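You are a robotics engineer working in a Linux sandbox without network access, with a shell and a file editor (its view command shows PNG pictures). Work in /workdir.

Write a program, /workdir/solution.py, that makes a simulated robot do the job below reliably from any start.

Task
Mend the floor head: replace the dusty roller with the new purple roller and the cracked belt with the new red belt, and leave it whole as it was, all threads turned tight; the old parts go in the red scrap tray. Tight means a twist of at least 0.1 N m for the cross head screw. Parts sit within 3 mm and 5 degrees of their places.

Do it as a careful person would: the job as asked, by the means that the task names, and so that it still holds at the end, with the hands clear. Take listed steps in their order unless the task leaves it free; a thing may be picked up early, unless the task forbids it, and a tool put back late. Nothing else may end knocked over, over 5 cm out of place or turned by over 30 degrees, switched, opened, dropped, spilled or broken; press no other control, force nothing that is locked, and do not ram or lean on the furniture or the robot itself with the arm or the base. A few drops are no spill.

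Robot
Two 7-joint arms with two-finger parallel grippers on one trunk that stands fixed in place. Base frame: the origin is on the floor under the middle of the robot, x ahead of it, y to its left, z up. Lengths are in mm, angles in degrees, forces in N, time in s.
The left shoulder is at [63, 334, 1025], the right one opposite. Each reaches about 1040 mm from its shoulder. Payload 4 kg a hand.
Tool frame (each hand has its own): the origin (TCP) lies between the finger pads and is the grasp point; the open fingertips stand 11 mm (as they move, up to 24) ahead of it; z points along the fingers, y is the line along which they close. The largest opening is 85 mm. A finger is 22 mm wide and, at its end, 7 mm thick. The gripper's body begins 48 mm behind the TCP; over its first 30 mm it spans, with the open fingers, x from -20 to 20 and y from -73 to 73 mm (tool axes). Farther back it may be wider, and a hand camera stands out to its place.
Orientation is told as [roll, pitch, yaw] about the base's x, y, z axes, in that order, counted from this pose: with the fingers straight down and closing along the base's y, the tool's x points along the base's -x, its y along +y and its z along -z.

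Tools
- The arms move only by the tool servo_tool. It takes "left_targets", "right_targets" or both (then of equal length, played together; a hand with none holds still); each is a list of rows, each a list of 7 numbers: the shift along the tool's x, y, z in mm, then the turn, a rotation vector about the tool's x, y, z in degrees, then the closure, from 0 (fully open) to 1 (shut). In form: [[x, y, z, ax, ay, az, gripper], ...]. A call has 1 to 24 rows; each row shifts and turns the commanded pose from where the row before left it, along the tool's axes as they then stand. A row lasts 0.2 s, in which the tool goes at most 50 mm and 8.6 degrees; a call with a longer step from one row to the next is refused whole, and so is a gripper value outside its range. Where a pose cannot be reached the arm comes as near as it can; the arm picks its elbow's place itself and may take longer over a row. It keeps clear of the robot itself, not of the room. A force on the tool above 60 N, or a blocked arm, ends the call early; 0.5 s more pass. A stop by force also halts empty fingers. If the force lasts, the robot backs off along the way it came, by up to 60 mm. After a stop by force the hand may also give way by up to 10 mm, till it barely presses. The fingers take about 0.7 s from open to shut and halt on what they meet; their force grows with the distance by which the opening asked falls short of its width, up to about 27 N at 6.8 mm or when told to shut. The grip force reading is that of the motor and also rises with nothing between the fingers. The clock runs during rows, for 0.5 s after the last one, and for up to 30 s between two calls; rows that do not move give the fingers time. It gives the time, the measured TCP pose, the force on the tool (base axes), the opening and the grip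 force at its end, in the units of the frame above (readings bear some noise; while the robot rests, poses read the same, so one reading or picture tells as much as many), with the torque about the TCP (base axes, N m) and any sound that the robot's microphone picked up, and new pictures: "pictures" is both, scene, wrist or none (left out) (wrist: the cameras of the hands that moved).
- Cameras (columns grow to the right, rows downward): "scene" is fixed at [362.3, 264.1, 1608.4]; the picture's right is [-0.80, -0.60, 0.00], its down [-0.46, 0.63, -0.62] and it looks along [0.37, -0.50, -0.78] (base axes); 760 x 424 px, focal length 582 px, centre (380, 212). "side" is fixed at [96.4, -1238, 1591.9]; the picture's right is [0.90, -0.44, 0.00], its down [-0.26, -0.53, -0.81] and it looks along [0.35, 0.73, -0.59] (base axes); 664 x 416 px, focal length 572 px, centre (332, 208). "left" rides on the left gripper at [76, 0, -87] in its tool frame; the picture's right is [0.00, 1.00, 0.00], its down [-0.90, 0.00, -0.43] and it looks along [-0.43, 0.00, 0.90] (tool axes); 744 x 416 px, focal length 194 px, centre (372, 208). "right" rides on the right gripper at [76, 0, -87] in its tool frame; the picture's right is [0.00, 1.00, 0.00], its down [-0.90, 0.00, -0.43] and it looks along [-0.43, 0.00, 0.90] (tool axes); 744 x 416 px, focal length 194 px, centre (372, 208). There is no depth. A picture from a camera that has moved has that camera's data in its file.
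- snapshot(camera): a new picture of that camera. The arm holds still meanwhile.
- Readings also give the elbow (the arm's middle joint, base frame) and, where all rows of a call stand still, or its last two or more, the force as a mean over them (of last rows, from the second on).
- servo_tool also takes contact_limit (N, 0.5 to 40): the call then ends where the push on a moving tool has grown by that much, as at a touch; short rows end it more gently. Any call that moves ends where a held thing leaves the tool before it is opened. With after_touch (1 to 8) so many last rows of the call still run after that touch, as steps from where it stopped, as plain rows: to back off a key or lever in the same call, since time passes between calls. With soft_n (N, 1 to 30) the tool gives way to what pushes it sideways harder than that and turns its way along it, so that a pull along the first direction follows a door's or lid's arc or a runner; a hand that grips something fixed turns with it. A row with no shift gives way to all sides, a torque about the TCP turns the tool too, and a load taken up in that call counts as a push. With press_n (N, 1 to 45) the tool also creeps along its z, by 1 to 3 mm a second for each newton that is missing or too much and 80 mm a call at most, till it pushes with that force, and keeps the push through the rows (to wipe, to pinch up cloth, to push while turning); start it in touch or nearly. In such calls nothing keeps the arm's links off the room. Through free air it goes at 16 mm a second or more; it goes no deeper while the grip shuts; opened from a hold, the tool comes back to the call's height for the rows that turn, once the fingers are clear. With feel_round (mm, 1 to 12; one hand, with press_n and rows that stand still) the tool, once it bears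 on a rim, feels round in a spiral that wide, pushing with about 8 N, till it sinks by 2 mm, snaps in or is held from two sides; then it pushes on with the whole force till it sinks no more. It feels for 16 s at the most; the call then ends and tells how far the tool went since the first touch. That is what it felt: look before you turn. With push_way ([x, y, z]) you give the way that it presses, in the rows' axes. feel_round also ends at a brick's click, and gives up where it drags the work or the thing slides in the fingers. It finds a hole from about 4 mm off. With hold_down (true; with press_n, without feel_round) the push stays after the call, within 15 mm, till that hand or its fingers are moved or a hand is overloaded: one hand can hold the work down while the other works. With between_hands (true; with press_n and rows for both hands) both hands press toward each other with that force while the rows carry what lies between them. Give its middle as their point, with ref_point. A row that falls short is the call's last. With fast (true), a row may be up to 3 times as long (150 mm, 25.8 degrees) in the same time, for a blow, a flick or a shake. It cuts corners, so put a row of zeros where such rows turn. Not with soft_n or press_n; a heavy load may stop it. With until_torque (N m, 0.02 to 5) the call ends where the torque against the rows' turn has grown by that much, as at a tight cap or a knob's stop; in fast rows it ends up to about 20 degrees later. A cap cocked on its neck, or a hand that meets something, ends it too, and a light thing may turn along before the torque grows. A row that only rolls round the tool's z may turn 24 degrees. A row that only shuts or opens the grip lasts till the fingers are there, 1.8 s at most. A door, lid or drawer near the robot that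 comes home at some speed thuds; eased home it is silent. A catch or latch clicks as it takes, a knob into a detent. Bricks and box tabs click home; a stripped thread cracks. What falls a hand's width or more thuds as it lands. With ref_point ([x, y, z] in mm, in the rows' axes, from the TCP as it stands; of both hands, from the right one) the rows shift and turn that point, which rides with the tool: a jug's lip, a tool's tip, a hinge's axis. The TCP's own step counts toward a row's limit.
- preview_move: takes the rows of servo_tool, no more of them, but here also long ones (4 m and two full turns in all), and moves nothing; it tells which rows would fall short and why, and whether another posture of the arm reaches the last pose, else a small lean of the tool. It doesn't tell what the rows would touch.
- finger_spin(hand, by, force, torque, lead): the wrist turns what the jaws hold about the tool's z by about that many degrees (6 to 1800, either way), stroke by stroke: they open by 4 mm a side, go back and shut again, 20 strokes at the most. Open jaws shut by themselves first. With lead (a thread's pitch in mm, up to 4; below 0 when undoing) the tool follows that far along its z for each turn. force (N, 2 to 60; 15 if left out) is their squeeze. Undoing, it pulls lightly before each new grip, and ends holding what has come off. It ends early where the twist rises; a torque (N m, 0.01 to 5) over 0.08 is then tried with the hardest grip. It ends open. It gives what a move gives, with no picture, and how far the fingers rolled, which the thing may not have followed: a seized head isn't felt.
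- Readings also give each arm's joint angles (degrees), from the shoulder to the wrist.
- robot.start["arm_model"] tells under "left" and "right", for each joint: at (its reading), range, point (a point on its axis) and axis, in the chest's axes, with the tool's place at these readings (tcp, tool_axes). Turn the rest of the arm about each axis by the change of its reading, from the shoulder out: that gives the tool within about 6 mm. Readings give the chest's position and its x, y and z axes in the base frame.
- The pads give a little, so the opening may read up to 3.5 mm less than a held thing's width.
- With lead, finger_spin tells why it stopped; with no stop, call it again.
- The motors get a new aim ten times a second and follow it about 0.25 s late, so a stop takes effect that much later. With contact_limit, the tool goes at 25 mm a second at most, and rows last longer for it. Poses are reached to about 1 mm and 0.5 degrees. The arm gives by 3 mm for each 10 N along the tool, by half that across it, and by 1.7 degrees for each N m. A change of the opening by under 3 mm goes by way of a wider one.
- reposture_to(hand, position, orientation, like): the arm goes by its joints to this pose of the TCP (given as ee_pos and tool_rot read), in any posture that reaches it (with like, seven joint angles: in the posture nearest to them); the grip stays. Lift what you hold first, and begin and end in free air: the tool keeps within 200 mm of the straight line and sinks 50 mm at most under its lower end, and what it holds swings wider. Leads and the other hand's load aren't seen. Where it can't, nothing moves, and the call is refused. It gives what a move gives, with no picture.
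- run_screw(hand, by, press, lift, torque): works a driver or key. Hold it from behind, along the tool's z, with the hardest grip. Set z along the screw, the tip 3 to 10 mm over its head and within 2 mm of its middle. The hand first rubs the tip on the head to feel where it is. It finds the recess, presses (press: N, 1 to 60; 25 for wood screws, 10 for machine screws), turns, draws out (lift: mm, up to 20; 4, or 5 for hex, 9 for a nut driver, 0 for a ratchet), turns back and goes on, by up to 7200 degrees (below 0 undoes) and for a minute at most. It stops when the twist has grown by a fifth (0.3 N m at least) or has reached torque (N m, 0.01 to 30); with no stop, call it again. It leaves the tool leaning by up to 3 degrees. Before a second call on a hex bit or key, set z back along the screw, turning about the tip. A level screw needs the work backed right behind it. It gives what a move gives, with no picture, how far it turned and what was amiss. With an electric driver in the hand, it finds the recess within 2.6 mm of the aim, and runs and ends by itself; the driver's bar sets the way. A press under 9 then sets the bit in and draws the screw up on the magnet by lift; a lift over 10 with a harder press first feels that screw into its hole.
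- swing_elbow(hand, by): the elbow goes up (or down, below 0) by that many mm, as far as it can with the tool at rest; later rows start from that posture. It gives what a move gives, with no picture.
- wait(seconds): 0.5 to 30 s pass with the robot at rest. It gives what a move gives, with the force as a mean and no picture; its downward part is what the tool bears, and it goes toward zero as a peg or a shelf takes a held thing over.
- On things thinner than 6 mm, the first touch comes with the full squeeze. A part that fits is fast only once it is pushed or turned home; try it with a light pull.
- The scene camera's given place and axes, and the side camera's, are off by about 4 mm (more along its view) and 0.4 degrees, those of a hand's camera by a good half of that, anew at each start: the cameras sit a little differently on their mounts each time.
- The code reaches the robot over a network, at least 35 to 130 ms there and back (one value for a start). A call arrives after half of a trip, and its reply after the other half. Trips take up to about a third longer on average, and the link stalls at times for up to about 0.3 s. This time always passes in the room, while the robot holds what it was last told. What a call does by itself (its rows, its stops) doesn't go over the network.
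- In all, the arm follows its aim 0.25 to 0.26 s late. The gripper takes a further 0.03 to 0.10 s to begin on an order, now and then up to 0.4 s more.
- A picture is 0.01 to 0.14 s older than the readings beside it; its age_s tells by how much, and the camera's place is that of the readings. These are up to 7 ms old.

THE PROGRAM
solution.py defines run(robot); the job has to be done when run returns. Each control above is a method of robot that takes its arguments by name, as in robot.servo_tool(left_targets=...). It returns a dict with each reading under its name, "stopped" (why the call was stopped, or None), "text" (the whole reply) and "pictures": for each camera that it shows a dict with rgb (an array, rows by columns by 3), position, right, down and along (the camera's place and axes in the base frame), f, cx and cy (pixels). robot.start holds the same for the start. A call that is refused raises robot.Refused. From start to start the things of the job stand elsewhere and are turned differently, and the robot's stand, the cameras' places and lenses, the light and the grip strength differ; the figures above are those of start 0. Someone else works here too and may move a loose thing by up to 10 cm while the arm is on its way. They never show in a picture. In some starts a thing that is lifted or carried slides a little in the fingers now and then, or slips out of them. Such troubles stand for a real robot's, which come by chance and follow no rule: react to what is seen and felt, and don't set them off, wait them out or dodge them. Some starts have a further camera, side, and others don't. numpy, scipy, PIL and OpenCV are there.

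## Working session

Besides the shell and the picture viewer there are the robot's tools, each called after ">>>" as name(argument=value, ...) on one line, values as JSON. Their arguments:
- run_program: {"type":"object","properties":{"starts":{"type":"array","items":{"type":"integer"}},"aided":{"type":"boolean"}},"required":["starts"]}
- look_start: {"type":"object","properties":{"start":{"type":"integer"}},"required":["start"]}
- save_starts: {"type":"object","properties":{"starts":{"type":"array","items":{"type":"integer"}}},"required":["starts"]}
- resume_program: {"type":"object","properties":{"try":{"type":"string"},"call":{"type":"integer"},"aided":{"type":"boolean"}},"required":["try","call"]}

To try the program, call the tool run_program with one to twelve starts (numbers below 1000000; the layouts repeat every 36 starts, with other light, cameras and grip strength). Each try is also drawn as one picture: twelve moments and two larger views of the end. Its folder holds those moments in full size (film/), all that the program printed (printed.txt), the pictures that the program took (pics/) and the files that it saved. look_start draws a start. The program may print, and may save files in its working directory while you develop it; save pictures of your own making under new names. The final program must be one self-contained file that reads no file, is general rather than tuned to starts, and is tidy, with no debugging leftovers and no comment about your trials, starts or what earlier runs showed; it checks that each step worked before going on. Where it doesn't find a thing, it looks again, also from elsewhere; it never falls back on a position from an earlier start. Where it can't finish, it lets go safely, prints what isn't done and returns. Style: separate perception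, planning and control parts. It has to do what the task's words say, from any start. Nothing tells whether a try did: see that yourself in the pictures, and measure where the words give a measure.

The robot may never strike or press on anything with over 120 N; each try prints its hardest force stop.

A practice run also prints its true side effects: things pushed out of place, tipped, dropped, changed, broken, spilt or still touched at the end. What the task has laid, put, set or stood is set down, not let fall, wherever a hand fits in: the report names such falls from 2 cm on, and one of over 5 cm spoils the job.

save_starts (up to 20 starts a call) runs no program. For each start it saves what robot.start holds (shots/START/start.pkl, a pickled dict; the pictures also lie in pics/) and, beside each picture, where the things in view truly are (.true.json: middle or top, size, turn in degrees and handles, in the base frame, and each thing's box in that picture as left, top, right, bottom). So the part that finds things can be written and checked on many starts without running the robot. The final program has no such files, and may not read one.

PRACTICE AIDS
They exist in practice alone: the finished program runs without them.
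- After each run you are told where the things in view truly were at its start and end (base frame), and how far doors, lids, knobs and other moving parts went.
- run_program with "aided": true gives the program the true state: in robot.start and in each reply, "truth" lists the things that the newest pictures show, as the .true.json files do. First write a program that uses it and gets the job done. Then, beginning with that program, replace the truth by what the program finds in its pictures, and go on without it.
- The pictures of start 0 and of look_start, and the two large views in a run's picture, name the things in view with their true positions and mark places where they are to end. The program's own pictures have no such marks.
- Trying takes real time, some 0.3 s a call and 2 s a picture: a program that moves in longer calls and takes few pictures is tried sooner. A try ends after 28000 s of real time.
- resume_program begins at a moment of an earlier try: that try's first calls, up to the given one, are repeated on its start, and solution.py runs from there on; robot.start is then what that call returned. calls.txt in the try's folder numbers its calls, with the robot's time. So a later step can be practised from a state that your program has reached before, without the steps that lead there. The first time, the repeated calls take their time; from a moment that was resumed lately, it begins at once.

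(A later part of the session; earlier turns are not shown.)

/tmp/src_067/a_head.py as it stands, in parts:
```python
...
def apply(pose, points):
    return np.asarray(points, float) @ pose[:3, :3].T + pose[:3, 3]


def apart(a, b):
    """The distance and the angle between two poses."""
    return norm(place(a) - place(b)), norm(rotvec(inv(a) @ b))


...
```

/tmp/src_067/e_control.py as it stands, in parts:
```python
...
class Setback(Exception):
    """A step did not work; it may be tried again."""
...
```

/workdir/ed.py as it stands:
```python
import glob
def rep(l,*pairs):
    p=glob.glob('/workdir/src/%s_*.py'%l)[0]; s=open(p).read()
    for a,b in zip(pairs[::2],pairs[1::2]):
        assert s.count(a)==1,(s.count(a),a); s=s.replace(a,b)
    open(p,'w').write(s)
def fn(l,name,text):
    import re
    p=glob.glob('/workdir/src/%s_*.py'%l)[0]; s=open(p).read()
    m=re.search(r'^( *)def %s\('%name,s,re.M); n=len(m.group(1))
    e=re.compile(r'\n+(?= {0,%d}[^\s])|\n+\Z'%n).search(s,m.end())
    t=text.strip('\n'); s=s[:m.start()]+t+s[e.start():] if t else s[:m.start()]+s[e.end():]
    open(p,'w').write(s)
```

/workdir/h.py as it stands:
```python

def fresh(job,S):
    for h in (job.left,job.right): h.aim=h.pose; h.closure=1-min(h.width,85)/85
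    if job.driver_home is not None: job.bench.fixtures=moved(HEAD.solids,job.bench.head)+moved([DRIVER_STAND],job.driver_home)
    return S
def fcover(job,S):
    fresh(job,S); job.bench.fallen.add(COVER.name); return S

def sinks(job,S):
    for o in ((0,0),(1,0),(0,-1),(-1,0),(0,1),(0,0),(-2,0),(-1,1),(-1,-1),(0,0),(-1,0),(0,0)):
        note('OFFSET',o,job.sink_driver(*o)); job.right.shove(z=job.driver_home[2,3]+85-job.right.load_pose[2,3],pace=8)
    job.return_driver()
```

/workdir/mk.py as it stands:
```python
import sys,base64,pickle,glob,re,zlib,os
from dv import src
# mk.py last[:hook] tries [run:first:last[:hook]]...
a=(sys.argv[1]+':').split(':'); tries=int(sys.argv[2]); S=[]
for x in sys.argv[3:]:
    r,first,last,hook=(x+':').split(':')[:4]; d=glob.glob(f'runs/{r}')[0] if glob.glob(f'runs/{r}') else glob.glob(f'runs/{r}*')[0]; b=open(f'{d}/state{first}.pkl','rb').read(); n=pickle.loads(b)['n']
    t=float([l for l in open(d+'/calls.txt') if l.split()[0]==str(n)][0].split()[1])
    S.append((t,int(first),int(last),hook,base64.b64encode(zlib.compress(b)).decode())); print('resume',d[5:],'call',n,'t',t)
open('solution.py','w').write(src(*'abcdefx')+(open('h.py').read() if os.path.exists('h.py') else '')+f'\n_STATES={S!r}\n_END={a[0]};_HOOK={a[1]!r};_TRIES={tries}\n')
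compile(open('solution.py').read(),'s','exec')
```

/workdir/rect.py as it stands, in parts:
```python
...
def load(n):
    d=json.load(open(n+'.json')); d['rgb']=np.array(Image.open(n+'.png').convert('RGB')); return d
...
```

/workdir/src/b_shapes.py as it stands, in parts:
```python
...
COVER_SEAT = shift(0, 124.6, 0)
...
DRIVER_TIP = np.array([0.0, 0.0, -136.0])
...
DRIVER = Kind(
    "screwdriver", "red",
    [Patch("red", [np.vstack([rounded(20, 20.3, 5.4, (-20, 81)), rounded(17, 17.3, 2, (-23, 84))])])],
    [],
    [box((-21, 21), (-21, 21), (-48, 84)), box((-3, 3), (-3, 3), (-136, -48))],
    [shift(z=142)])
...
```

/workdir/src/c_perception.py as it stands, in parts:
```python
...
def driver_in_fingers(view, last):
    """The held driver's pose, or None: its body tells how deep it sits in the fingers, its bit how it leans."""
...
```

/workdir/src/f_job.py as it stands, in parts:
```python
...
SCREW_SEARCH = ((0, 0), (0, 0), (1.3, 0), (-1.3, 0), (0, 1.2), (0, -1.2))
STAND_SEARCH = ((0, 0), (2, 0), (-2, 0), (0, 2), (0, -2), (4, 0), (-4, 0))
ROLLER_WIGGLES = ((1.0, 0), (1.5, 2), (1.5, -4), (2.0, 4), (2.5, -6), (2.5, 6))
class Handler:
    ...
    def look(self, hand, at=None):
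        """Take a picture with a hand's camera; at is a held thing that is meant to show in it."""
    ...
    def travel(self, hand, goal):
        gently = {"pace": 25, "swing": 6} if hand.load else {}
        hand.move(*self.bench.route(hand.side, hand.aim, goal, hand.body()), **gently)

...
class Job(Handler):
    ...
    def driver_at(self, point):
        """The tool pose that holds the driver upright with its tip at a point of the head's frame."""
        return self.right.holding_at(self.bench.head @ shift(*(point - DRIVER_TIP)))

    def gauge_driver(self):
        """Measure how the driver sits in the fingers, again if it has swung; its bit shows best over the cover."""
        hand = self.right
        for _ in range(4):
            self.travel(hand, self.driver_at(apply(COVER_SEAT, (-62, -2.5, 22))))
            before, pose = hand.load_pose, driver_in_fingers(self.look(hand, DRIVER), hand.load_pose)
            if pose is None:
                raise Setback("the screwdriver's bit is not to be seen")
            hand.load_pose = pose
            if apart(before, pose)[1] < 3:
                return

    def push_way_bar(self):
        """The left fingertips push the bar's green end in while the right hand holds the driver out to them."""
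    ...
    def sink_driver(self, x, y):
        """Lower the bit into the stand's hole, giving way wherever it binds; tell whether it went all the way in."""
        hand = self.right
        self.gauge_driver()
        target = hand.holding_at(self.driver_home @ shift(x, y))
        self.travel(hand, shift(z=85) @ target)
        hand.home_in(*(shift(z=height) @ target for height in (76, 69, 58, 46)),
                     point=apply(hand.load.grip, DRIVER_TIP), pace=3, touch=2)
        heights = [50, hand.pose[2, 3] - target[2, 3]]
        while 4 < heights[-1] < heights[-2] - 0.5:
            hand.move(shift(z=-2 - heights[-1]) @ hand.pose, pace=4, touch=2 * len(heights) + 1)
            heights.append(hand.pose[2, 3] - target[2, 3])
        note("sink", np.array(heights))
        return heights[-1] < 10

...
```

```bash
cd /workdir; cat runs/068*/log.txt | cut -c1-220 | tail -60; cat src/x_dev.py
```

```text
161 r 13  826.2,-456.1,956.9   -1.9,-52,1.2 F -0.6,-0.1,-3.5 M 0,-0.01,-0.02 w 41.8  J -36,50,-42,83,-91,-15,-58
162 r 21  622.7,-143.9,947   -1.1,-51.9,0.6 F -0.2,-1,-3.3 M 0,0.02,-0.06 w 41.8  J -9,43,-60,117,-66,-61,-118
163 VIEW 9 right
TIP [ 626.3 -145.2  800.2] [-0.6 -0.  -0.3] | T 
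164 r 21  827.1,-459.5,958.4   -1,-51.6,0.4 F -0.8,0.1,-3.4 M 0,0.01,0.02 w 41.8  J -37,51,-46,82,-94,-17,-54
165 r 5 c 823.7,-459.8,948.8   -1,-51.6,0.5 F -1.1,0.9,-3.7 M 0.01,0.03,0.01 w 41.8  J -37,51,-44,83,-90,-16,-59
166 r 4 c 824.7,-459.8,940.5   -1,-51.6,0.4 F 0.3,-0.3,-3.6 M -0.02,0.04,0.02 w 41.8  J -36,51,-42,83,-87,-15,-62
167 r 5 c 824.6,-459.6,931.4   -1,-51.7,0.5 F 1.1,0.7,-2.7 M -0.04,-0.05,-0.03 w 41.8  J -36,52,-42,84,-82,-14,-67
168 r 6 c 824.9,-460,927.3   -0.7,-51.7,0.3 F 0.4,0.6,-2 M 0.07,-0.1,0.01 w 41.8 row 4: touch J -36,52,-41,84,-81,-14,-68
sink [50.  54.5]
OFFSET (-1, -1) False
169 r 6  824.4,-460.1,957.1   -1,-51.6,0.5 F -0.1,0.8,-3.5 M -0.01,-0.01,-0.02 w 41.8  J -37,50,-44,82,-94,-16,-55
170 r 21  620.6,-144.1,947.8   -1,-51.6,0.5 F 0,0.4,-3.1 M 0.02,-0.02,-0.01 w 41.8  J -9,42,-59,117,-67,-60,-118
171 VIEW 10 right
TIP [ 622.6 -145.5  800.7] [-0.5  0.6 -0.3] | T 
172 r 21  825.5,-458.9,957.9   -1,-52.1,0.4 F 0.2,0.3,-3.5 M -0.02,0.01,-0.01 w 41.8  J -36,50,-43,83,-92,-15,-57
173 r 4 c 825.2,-458.8,949.3   -1,-52.1,0.4 F 0.1,0.3,-2.9 M 0,-0.01,-0.03 w 41.8  J -36,50,-41,83,-89,-14,-61
174 r 4 c 824.7,-458.8,942.9   -1,-52.3,0.5 F 0.3,-0.3,-2.9 M -0.05,-0.09,-0.03 w 41.8  J -35,50,-40,84,-85,-13,-66
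175 r 5 c 825.5,-459.8,941.1   -0.9,-52.1,0.4 F 1.3,-0.2,-2.1 M 0,-0.21,-0.01 w 41.8 row 3: touch J -35,50,-39,84,-86,-12,-65
sink [50.  68.1]
OFFSET (0, 0) False
176 r 5  823.8,-458.8,957.6   -1,-51.9,0.5 F -0.7,0.3,-3.9 M -0.01,-0.02,0.01 w 41.8  J -36,49,-42,83,-93,-14,-57
177 r 21  618.8,-143.8,946.7   -1,-51.9,0.5 F 1,-0.6,-3.3 M 0,0.01,-0.04 w 41.8  J -9,43,-60,117,-66,-61,-119
178 VIEW 11 right
TIP [ 619.2 -144.9  791.1] [-0.5  1.3 -0.3] | T 
179 r 22  822.5,-458.2,965.9   -0.9,-53,0.4 F -0.4,-0.1,-3.2 M 0.01,0.02,0.01 w 41.8  J -35,48,-40,84,-91,-12,-61
180 r 4 c 824,-458.9,957.3   -0.9,-53,0.4 F -0.2,0.4,-3 M 0.01,0.02,0 w 41.8  J -35,48,-38,84,-88,-11,-64
181 r 4 c 823.4,-460.1,951.2   -0.9,-53,0.4 F -0.6,0.2,-3.8 M -0.02,0,-0.01 w 41.8  J -34,49,-38,84,-83,-11,-69
182 r 5 c 824.7,-460,939.7   -0.8,-53.2,0.4 F 1.3,-0.3,-2.7 M 0.04,-0.15,-0.01 w 41.8  J -35,50,-39,85,-75,-12,-75
183 r 6 c 825.6,-459,939.5   -1.3,-53,0.8 F 0.3,-0.2,-3.5 M 0.03,-0.1,0 w 41.8 row 3: touch J -34,50,-38,85,-76,-12,-75
sink [50. 58.]
OFFSET (-1, 0) False
184 r 6  823.9,-458.6,966.4   -1.4,-52.8,0.8 F 0.5,0.5,-3.1 M 0.02,0.01,0.01 w 41.8  J -35,48,-39,83,-94,-12,-58
185 r 21  619.6,-143.4,955.5   -0.8,-53.1,0.4 F -0.5,-0.7,-3 M 0,0.01,-0.02 w 41.8  J -8,41,-58,117,-66,-59,-120
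186 VIEW 12 right
TIP [ 621.9 -144.3  796. ] [-0.4  0.6 -0.2] | T 
187 r 21  823.8,-457.6,970   -1.3,-53.4,0.8 F -0.4,1,-3 M -0.01,-0.02,-0.02 w 41.8  J -32,45,-32,84,-96,-8,-59
188 r 4 c 825.6,-458.5,961.8   -1.4,-53.4,0.9 F 0,-0.2,-2.5 M -0.01,0.02,-0.01 w 41.8  J -30,45,-29,84,-92,-5,-64
189 r 4 c 824.7,-458.6,954.8   -1.3,-53.4,0.7 F -0.3,-0.2,-3.8 M -0.01,0.03,0.03 w 41.8  J -30,46,-30,85,-82,-6,-74
190 r 5 c 825.1,-458.1,943.1   -1.3,-53.4,0.8 F 0.1,0.8,-3.3 M -0.01,0.01,-0.02 w 41.8  J -33,49,-34,85,-73,-9,-80
191 r 5 c 825.5,-458.1,931.7   -1.3,-53.4,0.8 F 0.5,0.5,-2.8 M 0,0.04,0 w 41.8  J -34,51,-38,85,-68,-11,-83
192 r 15 c 826.4,-457.5,890.1   -2.3,-53.2,1.6 F 0.2,-0.3,-2.2 M -0.07,0.04,0.03 w 41.8 row 14: touch J -37,58,-44,86,-55,-18,-89
193 r 4 c 826.2,-457.5,890   -2.3,-53.4,1.6 F -1.2,-0.8,0.3 M -0.07,0.1,-0.01 w 41.8 row 3: touch J -37,58,-45,86,-54,-18,-89
sink [50.  46.2  4.6  4.5]
OFFSET (0, 0) True
194 r 13  826.7,-456.8,970.4   -2.1,-53.3,1.4 F -0.2,-0.2,-3.7 M -0.02,0.01,-0.01 w 41.8  J -32,46,-35,83,-94,-10,-60
195 r 21  620.1,-144.3,957.9   -1.1,-53.3,0.9 F -0.7,0.1,-3.2 M -0.02,0.01,0 w 41.8  J -7,40,-57,118,-66,-58,-120
196 VIEW 13 right
TIP [ 621.8 -145.5  793.8] [-0.6  0.9  0. ] | T 
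197 r 21  825.6,-458.3,976.1   -1.6,-53.6,1.4 F -0.6,-1.2,-3.5 M 0.01,0.03,-0.02 w 41.8  J -18,41,-7,84,-74,6,-93
198 r 5 c 826,-457.9,965.9   -1.6,-53.6,1.4 F -0.2,-0.1,-3.1 M 0.01,-0.02,0 w 41.8  J -23,43,-16,84,-67,2,-96
199 r 4 c 825.2,-458.5,958.8   -1.6,-53.6,1.3 F 0.5,0.7,-3.5 M -0.01,-0.02,0 w 41.8  J -25,44,-20,85,-66,0,-95
200 r 5 c 826.3,-458.1,947.9   -1.6,-53.6,1.3 F -0.6,0.3,-4.2 M -0.01,0.02,-0.02 w 41.8  J -28,46,-25,85,-64,-3,-94
201 r 5 c 825.8,-458.2,936.1   -1.6,-53.6,1.3 F 0.3,-0.3,-4.7 M 0,0.03,0 w 41.8  J -31,48,-30,85,-61,-7,-94
202 r 15 c 827.2,-457.2,890.2   -2.5,-53.4,1.9 F -0.5,-2,-2 M -0.11,0.03,0.03 w 41.8 row 15: touch J -35,56,-39,86,-51,-15,-97
sink [50.  46.1  0.2]
203 r 1  827.2,-457.2,890.2   -2.5,-53.3,1.9 F 0.2,0.6,0.4 M 0.01,0.03,-0.02 w 72.4  J -35,56,-39,86,-51,-15,-97
204 r 8  771,-455.9,932   -2.5,-53.4,1.9 F -0.4,-0.5,0.4 M 0,0.02,-0.03 w 72.4  J -41,48,-44,97,-50,-17,-99
205 r 12  501.7,-476.8,1051.7   -0.3,0.5,19.8 F 1.8,0.5,0.6 M -0.03,0,-0.01 w 72.4  J 5,23,36,79,-13,81,-129
END real 247

# ---------------- dev only
import pickle as _pk, time as _tm, traceback as _tb, base64 as _b64, zlib as _zl
np.set_printoptions(precision=1, suppress=True, linewidth=200)
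_D=dict(n=0,views=[],truth=None,job=None)
def note(*a):
    with open('log.txt','a') as f: print(*a,file=f)
_ask=Link.ask
def _ask2(self,control,**k):
    try: r=_ask(self,control,**k)
    except Setback as e: note('REFUSED',control,e); raise
    _D['n']+=1
    if control=='snapshot':
        _D['truth']=r.get('truth'); _D['pic']=r['pictures'][k['camera']]
    elif control=='preview_move':
        if 'every row is in reach' not in r['text']: note(_D['n'],'preview',r['text'][:260].replace('\n',' '),len(list(k.values())[0]))
    else:
        s='left' if 'left_targets' in k else 'right'
        ex=[l for l in r['text'].split('\n') if not l.startswith(('left_','right_','chest','t:','right joints allow','stops so','left joints allow'))]
        ex=' / '.join(ex).replace('stopped in row','row').replace(' (right hand)','').replace("the force on the tool changed by as much as was asked; the commanded pose now lies on the row's line, as far along as the tool got",'touch')[:200]
        f=lambda v:','.join('%g'%x for x in v)
        note(_D['n'],s[0],len(k.get(s+'_targets',[])),''.join(o[0] for o in k if 'targets' not in o),f(r[s+'_ee_pos']),' ',f(r[s+'_tool_rot']),'F',f(r[s+'_contact_force']),'M',f(r[s+'_moment']),'w',r[s+'_gripper_width'],ex,'J',','.join('%d'%x for x in r[s+'_joint angles']))
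    return r
Link.ask=_ask2
_look=Handler.look
def _look2(self,hand,at=None):
    v=_look(self,hand,at); p=dict(_D['pic']); i=len(_D['views']); _D['views'].append(0)
    cv2.imwrite('v%03d.png'%i,p.pop('rgb')[...,::-1])
    with open('views.pkl','ab') as f: _pk.dump(dict(pic=p,side=hand.side,mount=hand.mount_fix,base=hand.base_fix,blockers=[tuple(b) for b in v.blockers],truth=_D['truth'],right=self.right.pose,left=self.left.pose,grip=self.right.load.grip if self.right.load else None,head=self.bench.head if self.bench else None),f)
    note(_D['n'],'VIEW',i,hand.side); return v
Handler.look=_look2
_NAMES={'sole plate':'grey sole plate','belt cover':'yellow belt cover','new roller':'purple roller','new belt':'red belt','screwdriver':'electric cross screwdriver','scrap tray':'scrap','dusty roller':'dusty roller','cracked belt':'cracked'}
def _tru(kind):
    return ' ; '.join(' '.join(str(t[k]).replace('.0,',',').replace('.0]',']') for k in ('centre','yaw','tilt','pivot','axis') if t.get(k) is not None) for t in _D['truth'] or [] if t['name'].startswith(_NAMES[kind.name]))
_REF={'sole plate':(-30.5,8,6),'belt cover':(0,-2.5,-13),'new roller':(0,13,0),'dusty roller':(0,13,0),'screwdriver':(0,0,-136)}
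def _ps(kind,P): return '%s %s'%(apply(P,_REF.get(kind.name,(0,0,0))),rotvec(P))
_spot=Handler.spot
def _spot2(self,kind,views):
    r=_spot(self,kind,views); note('SPOT',kind.name,_ps(kind,self.bench.pose(kind)) if r else None,'| T',_tru(kind)); return r
Handler.spot=_spot2
_fit=in_fingers
def in_fingers(*a,**k):
    r=_fit(*a,**k); _D['fit']=r; return r
_gauge=Handler.gauge
def _gauge2(self,h,*a):
    g=h.load.grip; K=h.load.kind
    try: return _gauge(self,h,*a)
    finally:
        d=inv(g)@h.load.grip; note('GAUGE',K.name,_ps(K,h.load_pose),'d',place(d),rotvec(d),'%.2f %d'%_D['fit'][1:],'| T',_tru(K))
Handler.gauge=_gauge2
_gd=Job.gauge_driver
def _gd2(self):
    _gd(self); P=self.right.load_pose; note('TIP',apply(inv(self.bench.head)@P,DRIVER_TIP)+[685,-268,780],rotvec(P),'| T',_tru(DRIVER).split(';')[-1])
Job.gauge_driver=_gd2
_KINDS={k.name:k for k in list(globals().values()) if isinstance(k,Kind)}
def _state(job):
    S={k:v for k,v in vars(job).items() if k not in('link','left','right','bench','earlier_views')}
    H={h.side:dict(vars(h),link=None,load=h.load and (h.load.kind.name,*h.load[1:])) for h in (job.left,job.right)}
    B=job.bench and dict(vars(job.bench),things={n:p for n,(k,p) in job.bench.things.items()},fixtures=[tuple(b) for b in job.bench.fixtures])
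    return dict(S=S,H=H,B=B,n=_D['n'])
def _restore(job,st):
    vars(job).update(st['S']); _D['n']=st['n']
    for h in (job.left,job.right):
        d=st['H'][h.side]; vars(h).update(d,link=job.link,load=d['load'] and Load(_KINDS[d['load'][0]],*d['load'][1:]))
    B=st['B']; job.bench=Bench(B['head']); vars(job.bench).update(B,things={n:(_KINDS[n],p) for n,p in B['things'].items()},fixtures=[Box(*b) for b in B['fixtures']])
_D['out']=[]
def _sb(self,m): Exception.__init__(self,m); note('SETBACK',m); _D['out'].append('%d:%s'%(_D.get('step',-1),m[4:34]))
Setback.__init__=_sb
def run(robot):
    job=Job(robot); t0=_tm.time(); out=_D['out']
    _FIRST,_LAST,hook=0,_END,_HOOK
    if robot.start['t']>0:
        _,_FIRST,_LAST,hook,st=min(_STATES,key=lambda s:abs(s[0]-robot.start['t'])); _restore(job,_pk.loads(_zl.decompress(_b64.b64decode(st))))
    S=job.steps()
    if hook: S=globals()[hook](job,S) or []
    i=_FIRST
    for i,(name,step) in list(enumerate(S))[_FIRST:_LAST]:
        _pk.dump(_state(job),open('state%d.pkl'%i,'wb')); note('STEP',i,name,'call',_D['n'],'t',job.link.reply['t'],'real %.0f'%(_tm.time()-t0))
        _D['step']=i
        try: bad=job.attempt(step,_TRIES)
        except Exception: note('CRASH',_tb.format_exc()); print(out,_tb.format_exc()[-100:]); return
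        if bad: print('FAILED',out[-2:]); return
    _pk.dump(_state(job),open('state%d.pkl'%(i+1),'wb')); note('END real %.0f'%(_tm.time()-t0)); print('ok',len(out))
```

```bash
cd /workdir; cat > /tmp/e1.py <<'EOF'
from ed import *
fn('f','gauge_driver','''
    def gauge_driver(self):
        """Measure how the driver sits in the fingers, again if it has swung; its bit shows best over the cover."""
        hand = self.right
        for x in (-62, -62, -35, -62, -90, -62):
            self.travel(hand, self.driver_at(apply(COVER_SEAT, (x, -2.5, 22))))
            before, pose = hand.load_pose, driver_in_fingers(self.look(hand, DRIVER), hand.load_pose)
            if pose is not None:
                hand.load_pose = pose
                if apart(before, pose)[1] < 3:
                    return
        raise Setback("the screwdriver's bit is not to be seen")
''')
rep('f','''point=apply(hand.load.grip, DRIVER_TIP), pace=3, touch=2)''','''point=apply(hand.load.grip, DRIVER_TIP), pace=3, touch=3)''',
'STAND_SEARCH = ((0, 0), (2, 0), (-2, 0), (0, 2), (0, -2), (4, 0), (-4, 0))','STAND_SEARCH = ((0, 0), (0, 0), (0, 1.5), (1.5, 0), (-1.5, 0), (0, -1.5), (3.5, 0), (-3.5, 0), (0, 3), (0, -3))',
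'touch=2 * len(heights) + 1)','touch=2 * len(heights) + 1)')
EOF
PYTHONPATH=. python /tmp/e1.py; python mk.py 14 7 067_start56:6:7:fresh; grep -n "SETBACK\|STEP" runs/067_start56*/log.txt | head -20; sed -n '/^19[89] /,/^21[0-2] /p' runs/067_start56*/log.txt | cut -c1-200
```

```text
resume 067_start56 call 174 t 350.4
1:STEP 0 find the floor head call 0 t 0.0 real 0
37:STEP 1 make room behind it call 30 t 73.5 real 103
43:STEP 2 undo the screws call 34 t 77.5 real 127
110:STEP 3 take off the sole plate call 92 t 195.3 real 280
142:STEP 4 take off the belt cover call 121 t 249.1 real 345
167:STEP 5 scrap the cracked belt call 145 t 297.6 real 398
196:STEP 6 scrap the dusty roller call 174 t 350.4 real 460
225:SETBACK the dusty roller slipped out of the fingers
249:SETBACK the fingers missed the dusty roller
274:SETBACK the fingers missed the dusty roller
299:SETBACK the fingers missed the dusty roller
324:SETBACK the fingers missed the dusty roller
349:SETBACK the fingers missed the dusty roller
374:SETBACK the fingers missed the dusty roller
198 l 1  646.7,-143.2,826.1   -0.1,34.8,90.1 F -0.7,0.2,-0.1 M 0.02,0.02,0 w 44.5  J 26,62,-1,53,-38,53,83
199 l 7  646.3,-104,884.6   -0.1,34.8,90.1 F -0.2,1.1,0.6 M 0.02,-0.02,0.01 w 44.5  J 23,56,-1,56,-36,57,83
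200 l 17  431,398.9,1051.9   -0.1,-0.2,89.9 F -0.2,-0.3,0.9 M 0.01,-0.02,-0.01 w 44.5  J 2,9,16,94,-2,75,103
201 r 15 c 646.3,-260.1,825.6   0,-14.2,90 F -0.4,0.8,0.3 M 0.02,0.01,0 w 0.0 row 8: the held thing left the tool; the commanded pose is now the measured one J 1,49,4,72,-20,59,-77
SETBACK the dusty roller slipped out of the fingers
202 r 0 s 646.6,-260.2,826.6   0,-14.2,90 F -0.5,0.2,-0.5 M 0.02,-0.02,-0.02 w 0.0  J 1,49,4,73,-20,59,-77
203 r 1  646.6,-260.2,826.6   0,-14.2,90 F -0.2,-0.5,0.3 M 0.01,-0.01,-0.02 w 7.7  J 1,49,4,73,-20,59,-77
204 r 12 c 646.5,-271.6,874.4   0,-14.2,90 F 0.3,-0.2,-0.5 M -0.01,0.01,0 w 7.7  J 0,46,5,70,-20,65,-78
205 l 3  430.9,399.2,1051.9   -0.1,-0.2,89.9 F -0.5,0.1,-0.8 M 0.04,0,0.01 w 44.5  J 2,9,16,94,-2,75,103
206 r 13  660.1,-502.8,867   -1.7,-2.3,20.1 F -0.2,0.9,0 M 0,-0.02,-0.03 w 7.7  J -2,51,29,64,-24,67,-128
207 r 1  660.2,-502.7,867.2   -1.8,-2.3,20.1 F 0.2,0.1,-1.1 M 0.02,0.02,0 w 85.5  J -2,51,29,64,-24,67,-128
208 VIEW 41 right
209 r 6  738.2,-390.3,864.8   -1.4,-2.6,19.8 F 0.4,0.3,0 M 0,0.02,0.02 w 85.5  J 4,59,29,45,-25,76,-143
210 VIEW 42 right
```

>>> resume_program(try="067_start56", call=205)

```text
start 56: the program ran to its end; ended at 515 s after 58 calls; force stops 0; side effects: none; picture: runs/071_start56/film.png
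truly, at the start (base frame, mm): purple roller middle [604.0, -30.0, 738.0], turned -28.0 degrees; red belt middle [539.0, -486.0, 724.0], turned 148.0 degrees; yellow belt cover middle [685.0, -146.0, 767.0], turned -90.0 degrees; grey sole plate middle [685.0, -263.0, 786.0], turned -90.0 degrees; dusty roller middle [647.0, -253.0, 760.0], turned -90.0 degrees; scrap top [658.0, -570.0, 724.0], turned -90.0 degrees; electric cross screwdriver middle [829.0, -460.0, 879.0], turned -90.0 degrees; red scrap tray middle [658.0, -570.0, 732.0], turned -90.0 degrees; address label middle [713.0, 250.0, 795.0], turned -90.0 degrees; yellow bristle strip middle [610.0, -725.0, 785.0], turned -90.0 degrees; way bar (green end pushed in: it drives in; red: o middle [834.0, -460.0, 828.0], slid to -5.0 (shut -5.0, open 5.0); green bristle strip middle [660.0, -725.0, 785.0], turned -90.0 degrees; label feeder middle [761.0, 250.0, 757.0], turned -90.0 degrees; green bristle strip middle [710.0, -725.0, 785.0], turned -90.0 degrees
truly, at the end (base frame, mm): purple roller middle [604.0, -30.0, 738.0], turned -28.0 degrees; red belt middle [539.0, -486.0, 724.0], turned 148.0 degrees; yellow belt cover middle [593.0, 78.0, 747.0], turned -120.0 degrees; grey sole plate middle [750.0, -282.0, 792.0], turned -90.0 degrees; cross head screw middle [757.0, -372.0, 787.0], turned -130.0 degrees; cross head screw middle [806.0, -359.0, 788.0], turned -180.0 degrees; dusty roller middle [661.0, -594.0, 742.0], turned -179.0 degrees; cracked belt middle [658.0, -544.0, 737.0], turned -90.0 degrees; scrap top [658.0, -570.0, 724.0], turned -90.0 degrees; red scrap tray middle [658.0, -570.0, 732.0], turned -90.0 degrees; green bristle strip middle [660.0, -725.0, 785.0], turned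 -90.0 degrees; yellow bristle strip middle [610.0, -725.0, 785.0], turned -90.0 degrees; green bristle strip middle [710.0, -725.0, 785.0], turned -90.0 degrees; yellow bristle strip middle [760.0, -725.0, 785.0], turned -90.0 degrees; electric cross screwdriver shaft middle [828.0, -461.0, 775.0], turned to 11477.6 degrees (shut 0.0, open 360.0); electric cross screwdriver middle [830.0, -461.0, 879.0], turned -90.0 degrees
truly, parts that move: way bar (green end pushed in: it drives in; red: o slides from -5 (shut) to 5 (open) mm: -5 at the start, -5 to -5 on the way, -5 at the end; blue mailer right front ear turns from 90 (shut) to 0 (open) degrees: -0 at the start, -0 to -0 on the way, -0 at the end; blue mailer right wall top turns from 90 (shut) to 0 (open) degrees: 0 at the start, 0 to 0 on the way, 0 at the end; electric cross screwdriver shaft turns from 0 (shut) to 360 (open) degrees: 11477.6 at the start, 11477.6 to 11477.6 on the way, 11477.6 at the end; blue mailer right inner wall turns from 90 (shut) to 0 (open) degrees: 0 at the start, 0 to 0 on the way, 0 at the end; blue mailer right outer wall turns from 90 (shut) to 0 (open) degrees: -0 at the start, -0 to -0 on the way, -0 at the end
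ok 1
```

```bash
cd /workdir; grep -n "SETBACK\|STEP\|SPOT" runs/071*/log.txt | cut -c1-150; python mk.py 14 7; rm -rf /tmp/src_072; cp -r src /tmp/src_072
```

```text
1:STEP 6 scrap the dusty roller call 174 t 409.0 real 0
13:SPOT scrap tray [ 657.8 -570.7  719.1] [-0.  -0.   0.1] | T 
21:SETBACK the fingers missed the dusty roller
38:SPOT scrap tray [ 657.7 -570.7  719. ] [  -0.    -0.  -179.9] | T 
```

>>> run_program(starts=[127,133,124,125,110,92,84,72,73,75,77,95])

```text
start 127: the program ran to its end; ended at 1017 s after 514 calls; force stops 0; side effects: none; picture: runs/072_start127/film.png
truly, at the start (base frame, mm): purple roller middle [552.0, -248.0, 743.0], turned -90.0 degrees; red belt middle [841.0, -357.0, 724.0], turned 41.0 degrees; yellow belt cover middle [685.0, -146.0, 767.0], turned -90.0 degrees; grey sole plate middle [685.0, -263.0, 786.0], turned -90.0 degrees; cross head screw middle [693.0, -188.0, 781.0], turned -90.0 degrees; cross head screw middle [693.0, -354.0, 781.0], turned -90.0 degrees; cross head screw middle [741.0, -205.0, 781.0], turned -90.0 degrees; cross head screw middle [741.0, -340.0, 781.0], turned -90.0 degrees; dusty roller middle [647.0, -253.0, 760.0], turned -90.0 degrees; scrap top [658.0, -570.0, 724.0], turned -90.0 degrees; electric cross screwdriver middle [829.0, -460.0, 879.0], turned -90.0 degrees; red scrap tray middle [658.0, -570.0, 732.0], turned -90.0 degrees; yellow bristle strip middle [610.0, -725.0, 785.0], turned -90.0 degrees; green bristle strip middle [660.0, -725.0, 785.0], turned -90.0 degrees; green bristle strip middle [710.0, -725.0, 785.0], turned -90.0 degrees; yellow bristle strip middle [760.0, -725.0, 785.0], turned -90.0 degrees
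truly, at the end (base frame, mm): purple roller middle [647.0, -254.0, 760.0], turned -90.0 degrees; red belt middle [675.0, -149.0, 760.0], turned -89.0 degrees; yellow belt cover middle [685.0, -146.0, 767.0], turned -90.0 degrees; grey sole plate middle [685.0, -263.0, 786.0], turned -90.0 degrees; cross head screw middle [693.0, -188.0, 781.0], turned -36.0 degrees; cross head screw middle [693.0, -354.0, 781.0], turned 8.0 degrees; cross head screw middle [741.0, -205.0, 781.0], turned 148.0 degrees; cross head screw middle [741.0, -340.0, 781.0], turned -150.0 degrees; dusty roller middle [657.0, -584.0, 742.0], turned -179.0 degrees; cracked belt middle [659.0, -544.0, 737.0], turned -89.0 degrees; scrap top [658.0, -569.0, 724.0], turned -90.0 degrees; blue mailer right front ear middle [477.0, 461.0, 721.0], turned to -0.0 degrees (shut 90.0, open 0.0); blue mailer right inner wall middle [560.0, 381.0, 721.0], turned to 0.0 degrees (shut 90.0, open 0.0); blue mailer right wall top middle [560.0, 415.0, 721.0], turned to 0.0 degrees (shut 90.0, open 0.0); blue mailer right outer wall middle [560.0, 450.0, 721.0], turned to -0.0 degrees (shut 90.0, open 0.0); electric cross screwdriver middle [830.0, -458.0, 879.0], turned -89.0 degrees
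truly, parts that move: blue mailer right front ear turns from 90 (shut) to 0 (open) degrees: -0 at the start, -0 to -0 on the way, -0 at the end; blue mailer right wall top turns from 90 (shut) to 0 (open) degrees: 0 at the start, 0 to 0 on the way, 0 at the end; blue mailer right inner wall turns from 90 (shut) to 0 (open) degrees: 0 at the start, 0 to 0 on the way, 0 at the end; blue mailer right outer wall turns from 90 (shut) to 0 (open) degrees: -0 at the start, -0 to -0 on the way, -0 at the end; way bar (green end pushed in: it drives in; red: o slides from -5 (shut) to 5 (open) mm: -5 at the start, -5 to 5 on the way, 5 at the end; electric cross screwdriver shaft turns from 0 (shut) to 360 (open) degrees: 0 at the start, 0 to 11805.4 on the way, 3340.4 at the end; blue mailer front wall turns from 90 (shut) to 0 (open) degrees: 0 at the start, 0 to 0 on the way, 0 at the end; blue mailer left front ear turns from 90 (shut) to 0 (open) degrees: -0 at the start, -0 to -0 on the way, -0 at the end
ok 1

start 133: the program ran to its end; ended at 870 s after 459 calls; force stops 0; side effects: none; picture: runs/072_start133/film.png
truly, at the start (base frame, mm): purple roller middle [552.0, -248.0, 743.0], turned -90.0 degrees; red belt middle [593.0, -332.0, 724.0], turned 73.0 degrees; yellow belt cover middle [685.0, -146.0, 767.0], turned -90.0 degrees; grey sole plate middle [685.0, -263.0, 786.0], turned -90.0 degrees; cross head screw middle [693.0, -188.0, 781.0], turned -90.0 degrees; cross head screw middle [741.0, -205.0, 781.0], turned -90.0 degrees; cross head screw middle [741.0, -340.0, 781.0], turned -90.0 degrees; dusty roller middle [647.0, -253.0, 760.0], turned -90.0 degrees; scrap top [658.0, -570.0, 724.0], turned -90.0 degrees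; yellow bristle strip middle [610.0, -725.0, 785.0], turned -90.0 degrees; green bristle strip middle [660.0, -725.0, 785.0], turned -90.0 degrees; red scrap tray middle [658.0, -570.0, 732.0], turned -90.0 degrees; electric cross screwdriver middle [829.0, -460.0, 879.0], turned -90.0 degrees; green bristle strip middle [710.0, -725.0, 785.0], turned -90.0 degrees; yellow bristle strip middle [760.0, -725.0, 785.0], turned -90.0 degrees; way bar (green end pushed in: it drives in; red: o middle [834.0, -460.0, 828.0], slid to -5.0 (shut -5.0, open 5.0)
truly, at the end (base frame, mm): purple roller middle [647.0, -254.0, 760.0], turned -90.0 degrees; red belt middle [676.0, -148.0, 760.0], turned -89.0 degrees; yellow belt cover middle [685.0, -146.0, 767.0], turned -90.0 degrees; grey sole plate middle [685.0, -263.0, 786.0], turned -90.0 degrees; cross head screw middle [693.0, -188.0, 781.0], turned 23.0 degrees; cross head screw middle [741.0, -205.0, 781.0], turned 148.0 degrees; cross head screw middle [741.0, -340.0, 781.0], turned 46.0 degrees; dusty roller middle [658.0, -586.0, 742.0], turned 0.0 degrees; cracked belt middle [658.0, -541.0, 737.0], turned -90.0 degrees; scrap top [658.0, -571.0, 724.0], turned -90.0 degrees; blue mailer right front ear middle [477.0, 461.0, 721.0], turned to -0.0 degrees (shut 90.0, open 0.0); blue mailer right wall top middle [560.0, 415.0, 721.0], turned to 0.0 degrees (shut 90.0, open 0.0); blue mailer right inner wall middle [560.0, 381.0, 721.0], turned to 0.0 degrees (shut 90.0, open 0.0); blue mailer right outer wall middle [560.0, 450.0, 721.0], turned to -0.0 degrees (shut 90.0, open 0.0); electric cross screwdriver middle [828.0, -459.0, 879.0], turned -90.0 degrees; red scrap tray middle [658.0, -571.0, 732.0],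 turned -90.0 degrees
truly, parts that move: way bar (green end pushed in: it drives in; red: o slides from -5 (shut) to 5 (open) mm: -5 at the start, -5 to 5 on the way, 5 at the end; blue mailer right front ear turns from 90 (shut) to 0 (open) degrees: -0 at the start, -0 to -0 on the way, -0 at the end; blue mailer right wall top turns from 90 (shut) to 0 (open) degrees: 0 at the start, 0 to 0 on the way, 0 at the end; blue mailer right inner wall turns from 90 (shut) to 0 (open) degrees: 0 at the start, 0 to 0 on the way, 0 at the end; blue mailer right outer wall turns from 90 (shut) to 0 (open) degrees: -0 at the start, -0 to -0 on the way, -0 at the end; electric cross screwdriver shaft turns from 0 (shut) to 360 (open) degrees: 0 at the start, 0 to 11693.2 on the way, 4519.9 at the end; blue mailer front wall turns from 90 (shut) to 0 (open) degrees: 0 at the start, 0 to 0 on the way, 0 at the end
ok 0

start 124: the program ran to its end; ended at 389 s after 176 calls; force stops 0; side effects: none; picture: runs/072_start124/film.png
truly, at the start (base frame, mm): purple roller middle [552.0, -248.0, 743.0], turned -90.0 degrees; red belt middle [827.0, -327.0, 724.0], turned 52.0 degrees; yellow belt cover middle [685.0, -146.0, 767.0], turned -90.0 degrees; grey sole plate middle [685.0, -263.0, 786.0], turned -90.0 degrees; dusty roller middle [647.0, -253.0, 760.0], turned -90.0 degrees; scrap top [658.0, -570.0, 724.0], turned -90.0 degrees; address label middle [713.0, 250.0, 795.0], turned -90.0 degrees; red scrap tray middle [658.0, -570.0, 732.0], turned -90.0 degrees; yellow bristle strip middle [610.0, -725.0, 785.0], turned -90.0 degrees; electric cross screwdriver middle [829.0, -460.0, 879.0], turned -90.0 degrees
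truly, at the end (base frame, mm): purple roller middle [552.0, -248.0, 743.0], turned -90.0 degrees; red belt middle [827.0, -327.0, 724.0], turned 52.0 degrees; yellow belt cover middle [685.0, -146.0, 767.0], turned -90.0 degrees; grey sole plate middle [685.0, -263.0, 786.0], turned -90.0 degrees; cross head screw middle [693.0, -188.0, 781.0], turned -90.0 degrees; cross head screw middle [693.0, -354.0, 781.0], turned -90.0 degrees; cross head screw middle [741.0, -205.0, 781.0], turned -90.0 degrees; cross head screw middle [741.0, -340.0, 781.0], turned -90.0 degrees; dusty roller middle [647.0, -253.0, 760.0], turned -90.0 degrees; scrap top [658.0, -570.0, 724.0], turned -90.0 degrees; electric cross screwdriver shaft middle [828.0, -460.0, 775.0], turned to 0.0 degrees (shut 0.0, open 360.0); way bar (green end pushed in: it drives in; red: o middle [834.0, -460.0, 828.0], slid to -5.0 (shut -5.0, open 5.0); electric cross screwdriver middle [829.0, -460.0, 879.0], turned -90.0 degrees; leaflet middle [929.0, -140.0, 868.0], turned -90.0 degrees; red scrap tray middle [658.0, -570.0, 732.0], turned -90.0 degrees; blue mailer right front ear middle [476.0, 461.0, 721.0], turned to -0.0 degrees (shut 90.0, open 0.0)
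truly, parts that move: blue mailer right front ear turns from 90 (shut) to 0 (open) degrees: -0 at the start, -0 to -0 on the way, -0 at the end; blue mailer right wall top turns from 90 (shut) to 0 (open) degrees: 0 at the start, 0 to 0 on the way, 0 at the end; blue mailer right inner wall turns from 90 (shut) to 0 (open) degrees: 0 at the start, 0 to 0 on the way, 0 at the end; blue mailer right outer wall turns from 90 (shut) to 0 (open) degrees: -0 at the start, -0 to -0 on the way, -0 at the end; blue mailer front wall turns from 90 (shut) to 0 (open) degrees: 0 at the start, 0 to 0 on the way, 0 at the end; blue mailer right back ear turns from 90 (shut) to 0 (open) degrees: 0 at the start, 0 to 0 on the way, 0 at the end; way bar (green end pushed in: it drives in; red: o slides from -5 (shut) to 5 (open) mm: -5 at the start, -5 to -5 on the way, -5 at the end; electric cross screwdriver shaft turns from 0 (shut) to 360 (open) degrees: 0 at the start, 0 to 0 on the way, 0 at the end
FAILED ['1:thing is in the way of the new', '1:thing is in the way of the new']

start 125: the program ran to its end; ended at 913 s after 466 calls; force stops 0; side effects: none; picture: runs/072_start125/film.png
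truly, at the start (base frame, mm): purple roller middle [552.0, -248.0, 743.0], turned -90.0 degrees; red belt middle [593.0, -390.0, 724.0], turned -122.0 degrees; yellow belt cover middle [685.0, -146.0, 767.0], turned -90.0 degrees; grey sole plate middle [685.0, -263.0, 786.0], turned -90.0 degrees; cross head screw middle [693.0, -188.0, 781.0], turned -90.0 degrees; cross head screw middle [741.0, -205.0, 781.0], turned -90.0 degrees; dusty roller middle [647.0, -253.0, 760.0], turned -90.0 degrees; scrap top [658.0, -570.0, 724.0], turned -90.0 degrees; electric cross screwdriver middle [829.0, -460.0, 879.0], turned -90.0 degrees; red scrap tray middle [658.0, -570.0, 732.0], turned -90.0 degrees; way bar (green end pushed in: it drives in; red: o middle [834.0, -460.0, 828.0], slid to -5.0 (shut -5.0, open 5.0); yellow bristle strip middle [610.0, -725.0, 785.0], turned -90.0 degrees; electric cross screwdriver shaft middle [828.0, -460.0, 775.0], turned to 0.0 degrees (shut 0.0, open 360.0)
truly, at the end (base frame, mm): purple roller middle [647.0, -253.0, 760.0], turned -90.0 degrees; red belt middle [676.0, -148.0, 760.0], turned -89.0 degrees; yellow belt cover middle [685.0, -146.0, 767.0], turned -90.0 degrees; grey sole plate middle [685.0, -263.0, 786.0], turned -90.0 degrees; cross head screw middle [693.0, -188.0, 781.0], turned -72.0 degrees; cross head screw middle [741.0, -205.0, 781.0], turned 72.0 degrees; dusty roller middle [661.0, -591.0, 742.0], turned -179.0 degrees; cracked belt middle [662.0, -544.0, 737.0], turned -89.0 degrees; scrap top [658.0, -569.0, 724.0], turned -90.0 degrees; blue mailer right front ear middle [476.0, 461.0, 721.0], turned to -0.0 degrees (shut 90.0, open 0.0); blue mailer right wall top middle [560.0, 415.0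, 721.0], turned to 0.0 degrees (shut 90.0, open 0.0); blue mailer right inner wall middle [560.0, 381.0, 721.0], turned to 0.0 degrees (shut 90.0, open 0.0); blue mailer right outer wall middle [560.0, 450.0, 721.0], turned to -0.0 degrees (shut 90.0, open 0.0); electric cross screwdriver middle [830.0, -463.0, 879.0], turned -91.0 degrees; red scrap tray middle [658.0, -569.0, 732.0], turned -90.0 degrees; blue mailer front wall middle [475.0, 580.0, 721.0], turned to 0.0 degrees (shut 90.0, open 0.0)
truly, parts that move: way bar (green end pushed in: it drives in; red: o slides from -5 (shut) to 5 (open) mm: -5 at the start, -5 to 5 on the way, 5 at the end; electric cross screwdriver shaft turns from 0 (shut) to 360 (open) degrees: 0 at the start, 0 to 11598.5 on the way, 4563.7 at the end; blue mailer right front ear turns from 90 (shut) to 0 (open) degrees: -0 at the start, -0 to -0 on the way, -0 at the end; blue mailer right wall top turns from 90 (shut) to 0 (open) degrees: 0 at the start, 0 to 0 on the way, 0 at the end; blue mailer right inner wall turns from 90 (shut) to 0 (open) degrees: 0 at the start, 0 to 0 on the way, 0 at the end; blue mailer right outer wall turns from 90 (shut) to 0 (open) degrees: -0 at the start, -0 to -0 on the way, -0 at the end; blue mailer front wall turns from 90 (shut) to 0 (open) degrees: 0 at the start, 0 to 0 on the way, 0 at the end; blue mailer right back ear turns from 90 (shut) to 0 (open) degrees: 0 at the start, 0 to 0 on the way, 0 at the end
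ok 0

start 110: the program ran to its end; ended at 986 s after 517 calls; force stops 0; side effects: none; picture: runs/072_start110/film.png
truly, at the start (base frame, mm): purple roller middle [694.0, -57.0, 738.0], turned 170.0 degrees; red belt middle [504.0, -199.0, 724.0], turned -110.0 degrees; yellow belt cover middle [685.0, -146.0, 767.0], turned -90.0 degrees; grey sole plate middle [685.0, -263.0, 786.0], turned -90.0 degrees; dusty roller middle [647.0, -253.0, 760.0], turned -90.0 degrees; scrap top [658.0, -570.0, 724.0], turned -90.0 degrees; address label middle [713.0, 250.0, 795.0], turned -90.0 degrees; red scrap tray middle [658.0, -570.0, 732.0], turned -90.0 degrees; electric cross screwdriver middle [829.0, -460.0, 879.0], turned -90.0 degrees; leaflet middle [892.0, -118.0, 868.0], turned -89.0 degrees; yellow bristle strip middle [610.0, -725.0, 785.0], turned -90.0 degrees; label feeder middle [761.0, 250.0, 757.0], turned -90.0 degrees
truly, at the end (base frame, mm): purple roller middle [647.0, -253.0, 760.0], turned -90.0 degrees; red belt middle [675.0, -149.0, 760.0], turned -89.0 degrees; yellow belt cover middle [686.0, -146.0, 767.0], turned -90.0 degrees; grey sole plate middle [685.0, -263.0, 786.0], turned -90.0 degrees; cross head screw middle [693.0, -188.0, 781.0], turned -169.0 degrees; dusty roller middle [661.0, -593.0, 742.0], turned 0.0 degrees; cracked belt middle [661.0, -543.0, 737.0], turned -90.0 degrees; scrap top [658.0, -571.0, 724.0], turned -90.0 degrees; blue mailer right front ear middle [476.0, 461.0, 721.0], turned to -0.0 degrees (shut 90.0, open 0.0); blue mailer right wall top middle [560.0, 415.0, 721.0], turned to 0.0 degrees (shut 90.0, open 0.0); blue mailer right inner wall middle [560.0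, 381.0, 721.0], turned to 0.0 degrees (shut 90.0, open 0.0); blue mailer right outer wall middle [560.0, 450.0, 721.0], turned to -0.0 degrees (shut 90.0, open 0.0); electric cross screwdriver middle [830.0, -459.0, 879.0], turned -90.0 degrees; red scrap tray middle [658.0, -571.0, 732.0], turned -90.0 degrees; yellow bristle strip middle [610.0, -725.0, 785.0], turned -90.0 degrees; blue mailer front wall middle [475.0, 580.0, 721.0], turned to 0.0 degrees (shut 90.0, open 0.0)
truly, parts that move: blue mailer right front ear turns from 90 (shut) to 0 (open) degrees: -0 at the start, -0 to -0 on the way, -0 at the end; blue mailer right wall top turns from 90 (shut) to 0 (open) degrees: 0 at the start, 0 to 0 on the way, 0 at the end; blue mailer right inner wall turns from 90 (shut) to 0 (open) degrees: 0 at the start, 0 to 0 on the way, 0 at the end; blue mailer right outer wall turns from 90 (shut) to 0 (open) degrees: -0 at the start, -0 to -0 on the way, -0 at the end; blue mailer front wall turns from 90 (shut) to 0 (open) degrees: 0 at the start, 0 to 0 on the way, 0 at the end; blue mailer right back ear turns from 90 (shut) to 0 (open) degrees: 0 at the start, 0 to 0 on the way, 0 at the end; blue mailer back wall turns from 90 (shut) to 0 (open) degrees: -0 at the start, -0 to -0 on the way, -0 at the end; way bar (green end pushed in: it drives in; red: o slides from -5 (shut) to 5 (open) mm: -5 at the start, -5 to 5 on the way, 5 at the end
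ok 0

start 92: the program ran to its end; ended at 923 s after 485 calls; force stops 0; side effects: none; picture: runs/072_start92/film.png
truly, at the start (base frame, mm): purple roller middle [604.0, -30.0, 738.0], turned -28.0 degrees; red belt middle [539.0, -486.0, 724.0], turned 148.0 degrees; yellow belt cover middle [685.0, -146.0, 767.0], turned -90.0 degrees; grey sole plate middle [685.0, -263.0, 786.0], turned -90.0 degrees; cross head screw middle [693.0, -188.0, 781.0], turned -90.0 degrees; cross head screw middle [693.0, -354.0, 781.0], turned -90.0 degrees; cross head screw middle [741.0, -205.0, 781.0], turned -90.0 degrees; dusty roller middle [647.0, -253.0, 760.0], turned -90.0 degrees; scrap top [658.0, -570.0, 724.0], turned -90.0 degrees; electric cross screwdriver middle [829.0, -460.0, 879.0], turned -90.0 degrees; yellow bristle strip middle [610.0, -725.0, 785.0], turned -90.0 degrees; red scrap tray middle [658.0, -570.0, 732.0], turned -90.0 degrees; green bristle strip middle [660.0, -725.0, 785.0], turned -90.0 degrees; green bristle strip middle [710.0, -725.0, 785.0], turned -90.0 degrees; electric cross screwdriver shaft middle [828.0, -460.0, 775.0], turned to 0.0 degrees (shut 0.0, open 360.0); yellow bristle strip middle [760.0, -725.0, 785.0], turned -90.0 degrees
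truly, at the end (base frame, mm): purple roller middle [647.0, -254.0, 760.0], turned -90.0 degrees; red belt middle [676.0, -151.0, 760.0], turned -90.0 degrees; yellow belt cover middle [600.0, 68.0, 747.0], turned -120.0 degrees; grey sole plate middle [751.0, -281.0, 792.0], turned -90.0 degrees; cross head screw middle [759.0, -206.0, 787.0], turned -70.0 degrees; cross head screw middle [759.0, -371.0, 787.0], turned 66.0 degrees; cross head screw middle [807.0, -223.0, 788.0], turned -49.0 degrees; dusty roller middle [657.0, -585.0, 743.0], turned -179.0 degrees; cracked belt middle [659.0, -542.0, 737.0], turned -89.0 degrees; scrap top [658.0, -569.0, 724.0], turned -90.0 degrees; yellow bristle strip middle [610.0, -725.0, 785.0], turned -90.0 degrees; green bristle strip middle [660.0, -725.0, 785.0], turned -90.0 degrees; green bristle strip middle [710.0, -725.0, 785.0], turned -90.0 degrees; red scrap tray middle [658.0, -569.0, 732.0], turned -90.0 degrees; yellow bristle strip middle [760.0, -725.0, 785.0], turned -90.0 degrees; electric cross screwdriver middle [829.0, -459.0, 879.0], turned -90.0 degrees
truly, parts that move: electric cross screwdriver shaft turns from 0 (shut) to 360 (open) degrees: 0 at the start, 0 to 13699.6 on the way, 13699.6 at the end; blue mailer right front ear turns from 90 (shut) to 0 (open) degrees: -0 at the start, -0 to -0 on the way, -0 at the end; blue mailer right wall top turns from 90 (shut) to 0 (open) degrees: 0 at the start, 0 to 0 on the way, 0 at the end; blue mailer right inner wall turns from 90 (shut) to 0 (open) degrees: 0 at the start, 0 to 0 on the way, 0 at the end; blue mailer right outer wall turns from 90 (shut) to 0 (open) degrees: -0 at the start, -0 to -0 on the way, -0 at the end; blue mailer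 front wall turns from 90 (shut) to 0 (open) degrees: 0 at the start, 0 to 0 on the way, 0 at the end; way bar (green end pushed in: it drives in; red: o slides from -5 (shut) to 5 (open) mm: -5 at the start, -5 to -5 on the way, -5 at the end; blue mailer right back ear turns from 90 (shut) to 0 (open) degrees: 0 at the start, 0 to 0 on the way, 0 at the end
FAILED ['8:new belt is not to be seen', '8:new belt is not to be seen']

start 84: the program ran to its end; ended at 874 s after 457 calls; force stops 0; side effects: none; picture: runs/072_start84/film.png
truly, at the start (base frame, mm): purple roller middle [552.0, -248.0, 743.0], turned -90.0 degrees; red belt middle [629.0, -394.0, 724.0], turned -94.0 degrees; yellow belt cover middle [685.0, -146.0, 767.0], turned -90.0 degrees; grey sole plate middle [685.0, -263.0, 786.0], turned -90.0 degrees; dusty roller middle [647.0, -253.0, 760.0], turned -90.0 degrees; scrap top [658.0, -570.0, 724.0], turned -90.0 degrees; red scrap tray middle [658.0, -570.0, 732.0], turned -90.0 degrees; yellow bristle strip middle [610.0, -725.0, 785.0], turned -90.0 degrees; electric cross screwdriver middle [829.0, -460.0, 879.0], turned -90.0 degrees; green bristle strip middle [660.0, -725.0, 785.0], turned -90.0 degrees; green bristle strip middle [710.0, -725.0, 785.0], turned -90.0 degrees; way bar (green end pushed in: it drives in; red: o middle [834.0, -460.0, 828.0], slid to -5.0 (shut -5.0, open 5.0); electric cross screwdriver shaft middle [828.0, -460.0, 775.0], turned to 0.0 degrees (shut 0.0, open 360.0); yellow bristle strip middle [760.0, -725.0, 785.0], turned -90.0 degrees; address label middle [713.0, 250.0, 795.0], turned -90.0 degrees; label feeder middle [761.0, 250.0, 757.0], turned -90.0 degrees
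truly, at the end (base frame, mm): purple roller middle [647.0, -254.0, 760.0], turned -90.0 degrees; red belt middle [676.0, -149.0, 760.0], turned -89.0 degrees; yellow belt cover middle [685.0, -146.0, 767.0], turned -90.0 degrees; grey sole plate middle [685.0, -263.0, 786.0], turned -90.0 degrees; cross head screw middle [693.0, -188.0, 781.0], turned -112.0 degrees; dusty roller middle [661.0, -594.0, 742.0], turned 0.0 degrees; cracked belt middle [660.0, -544.0, 737.0], turned -90.0 degrees; scrap top [658.0, -571.0, 724.0], turned -90.0 degrees; blue mailer right front ear middle [477.0, 461.0, 721.0], turned to -0.0 degrees (shut 90.0, open 0.0); blue mailer right wall top middle [560.0, 415.0, 721.0], turned to 0.0 degrees (shut 90.0, open 0.0); blue mailer right inner wall middle [560.0, 381.0, 721.0], turned to 0.0 degrees (shut 90.0, open 0.0); blue mailer right outer wall middle [560.0, 450.0, 721.0], turned to -0.0 degrees (shut 90.0, open 0.0); electric cross screwdriver middle [829.0, -460.0, 879.0], turned -90.0 degrees; red scrap tray middle [658.0, -571.0, 732.0], turned -90.0 degrees; blue mailer front wall middle [475.0, 580.0, 721.0], turned to 0.0 degrees (shut 90.0, open 0.0); yellow bristle strip middle [610.0, -725.0, 785.0], turned -90.0 degrees
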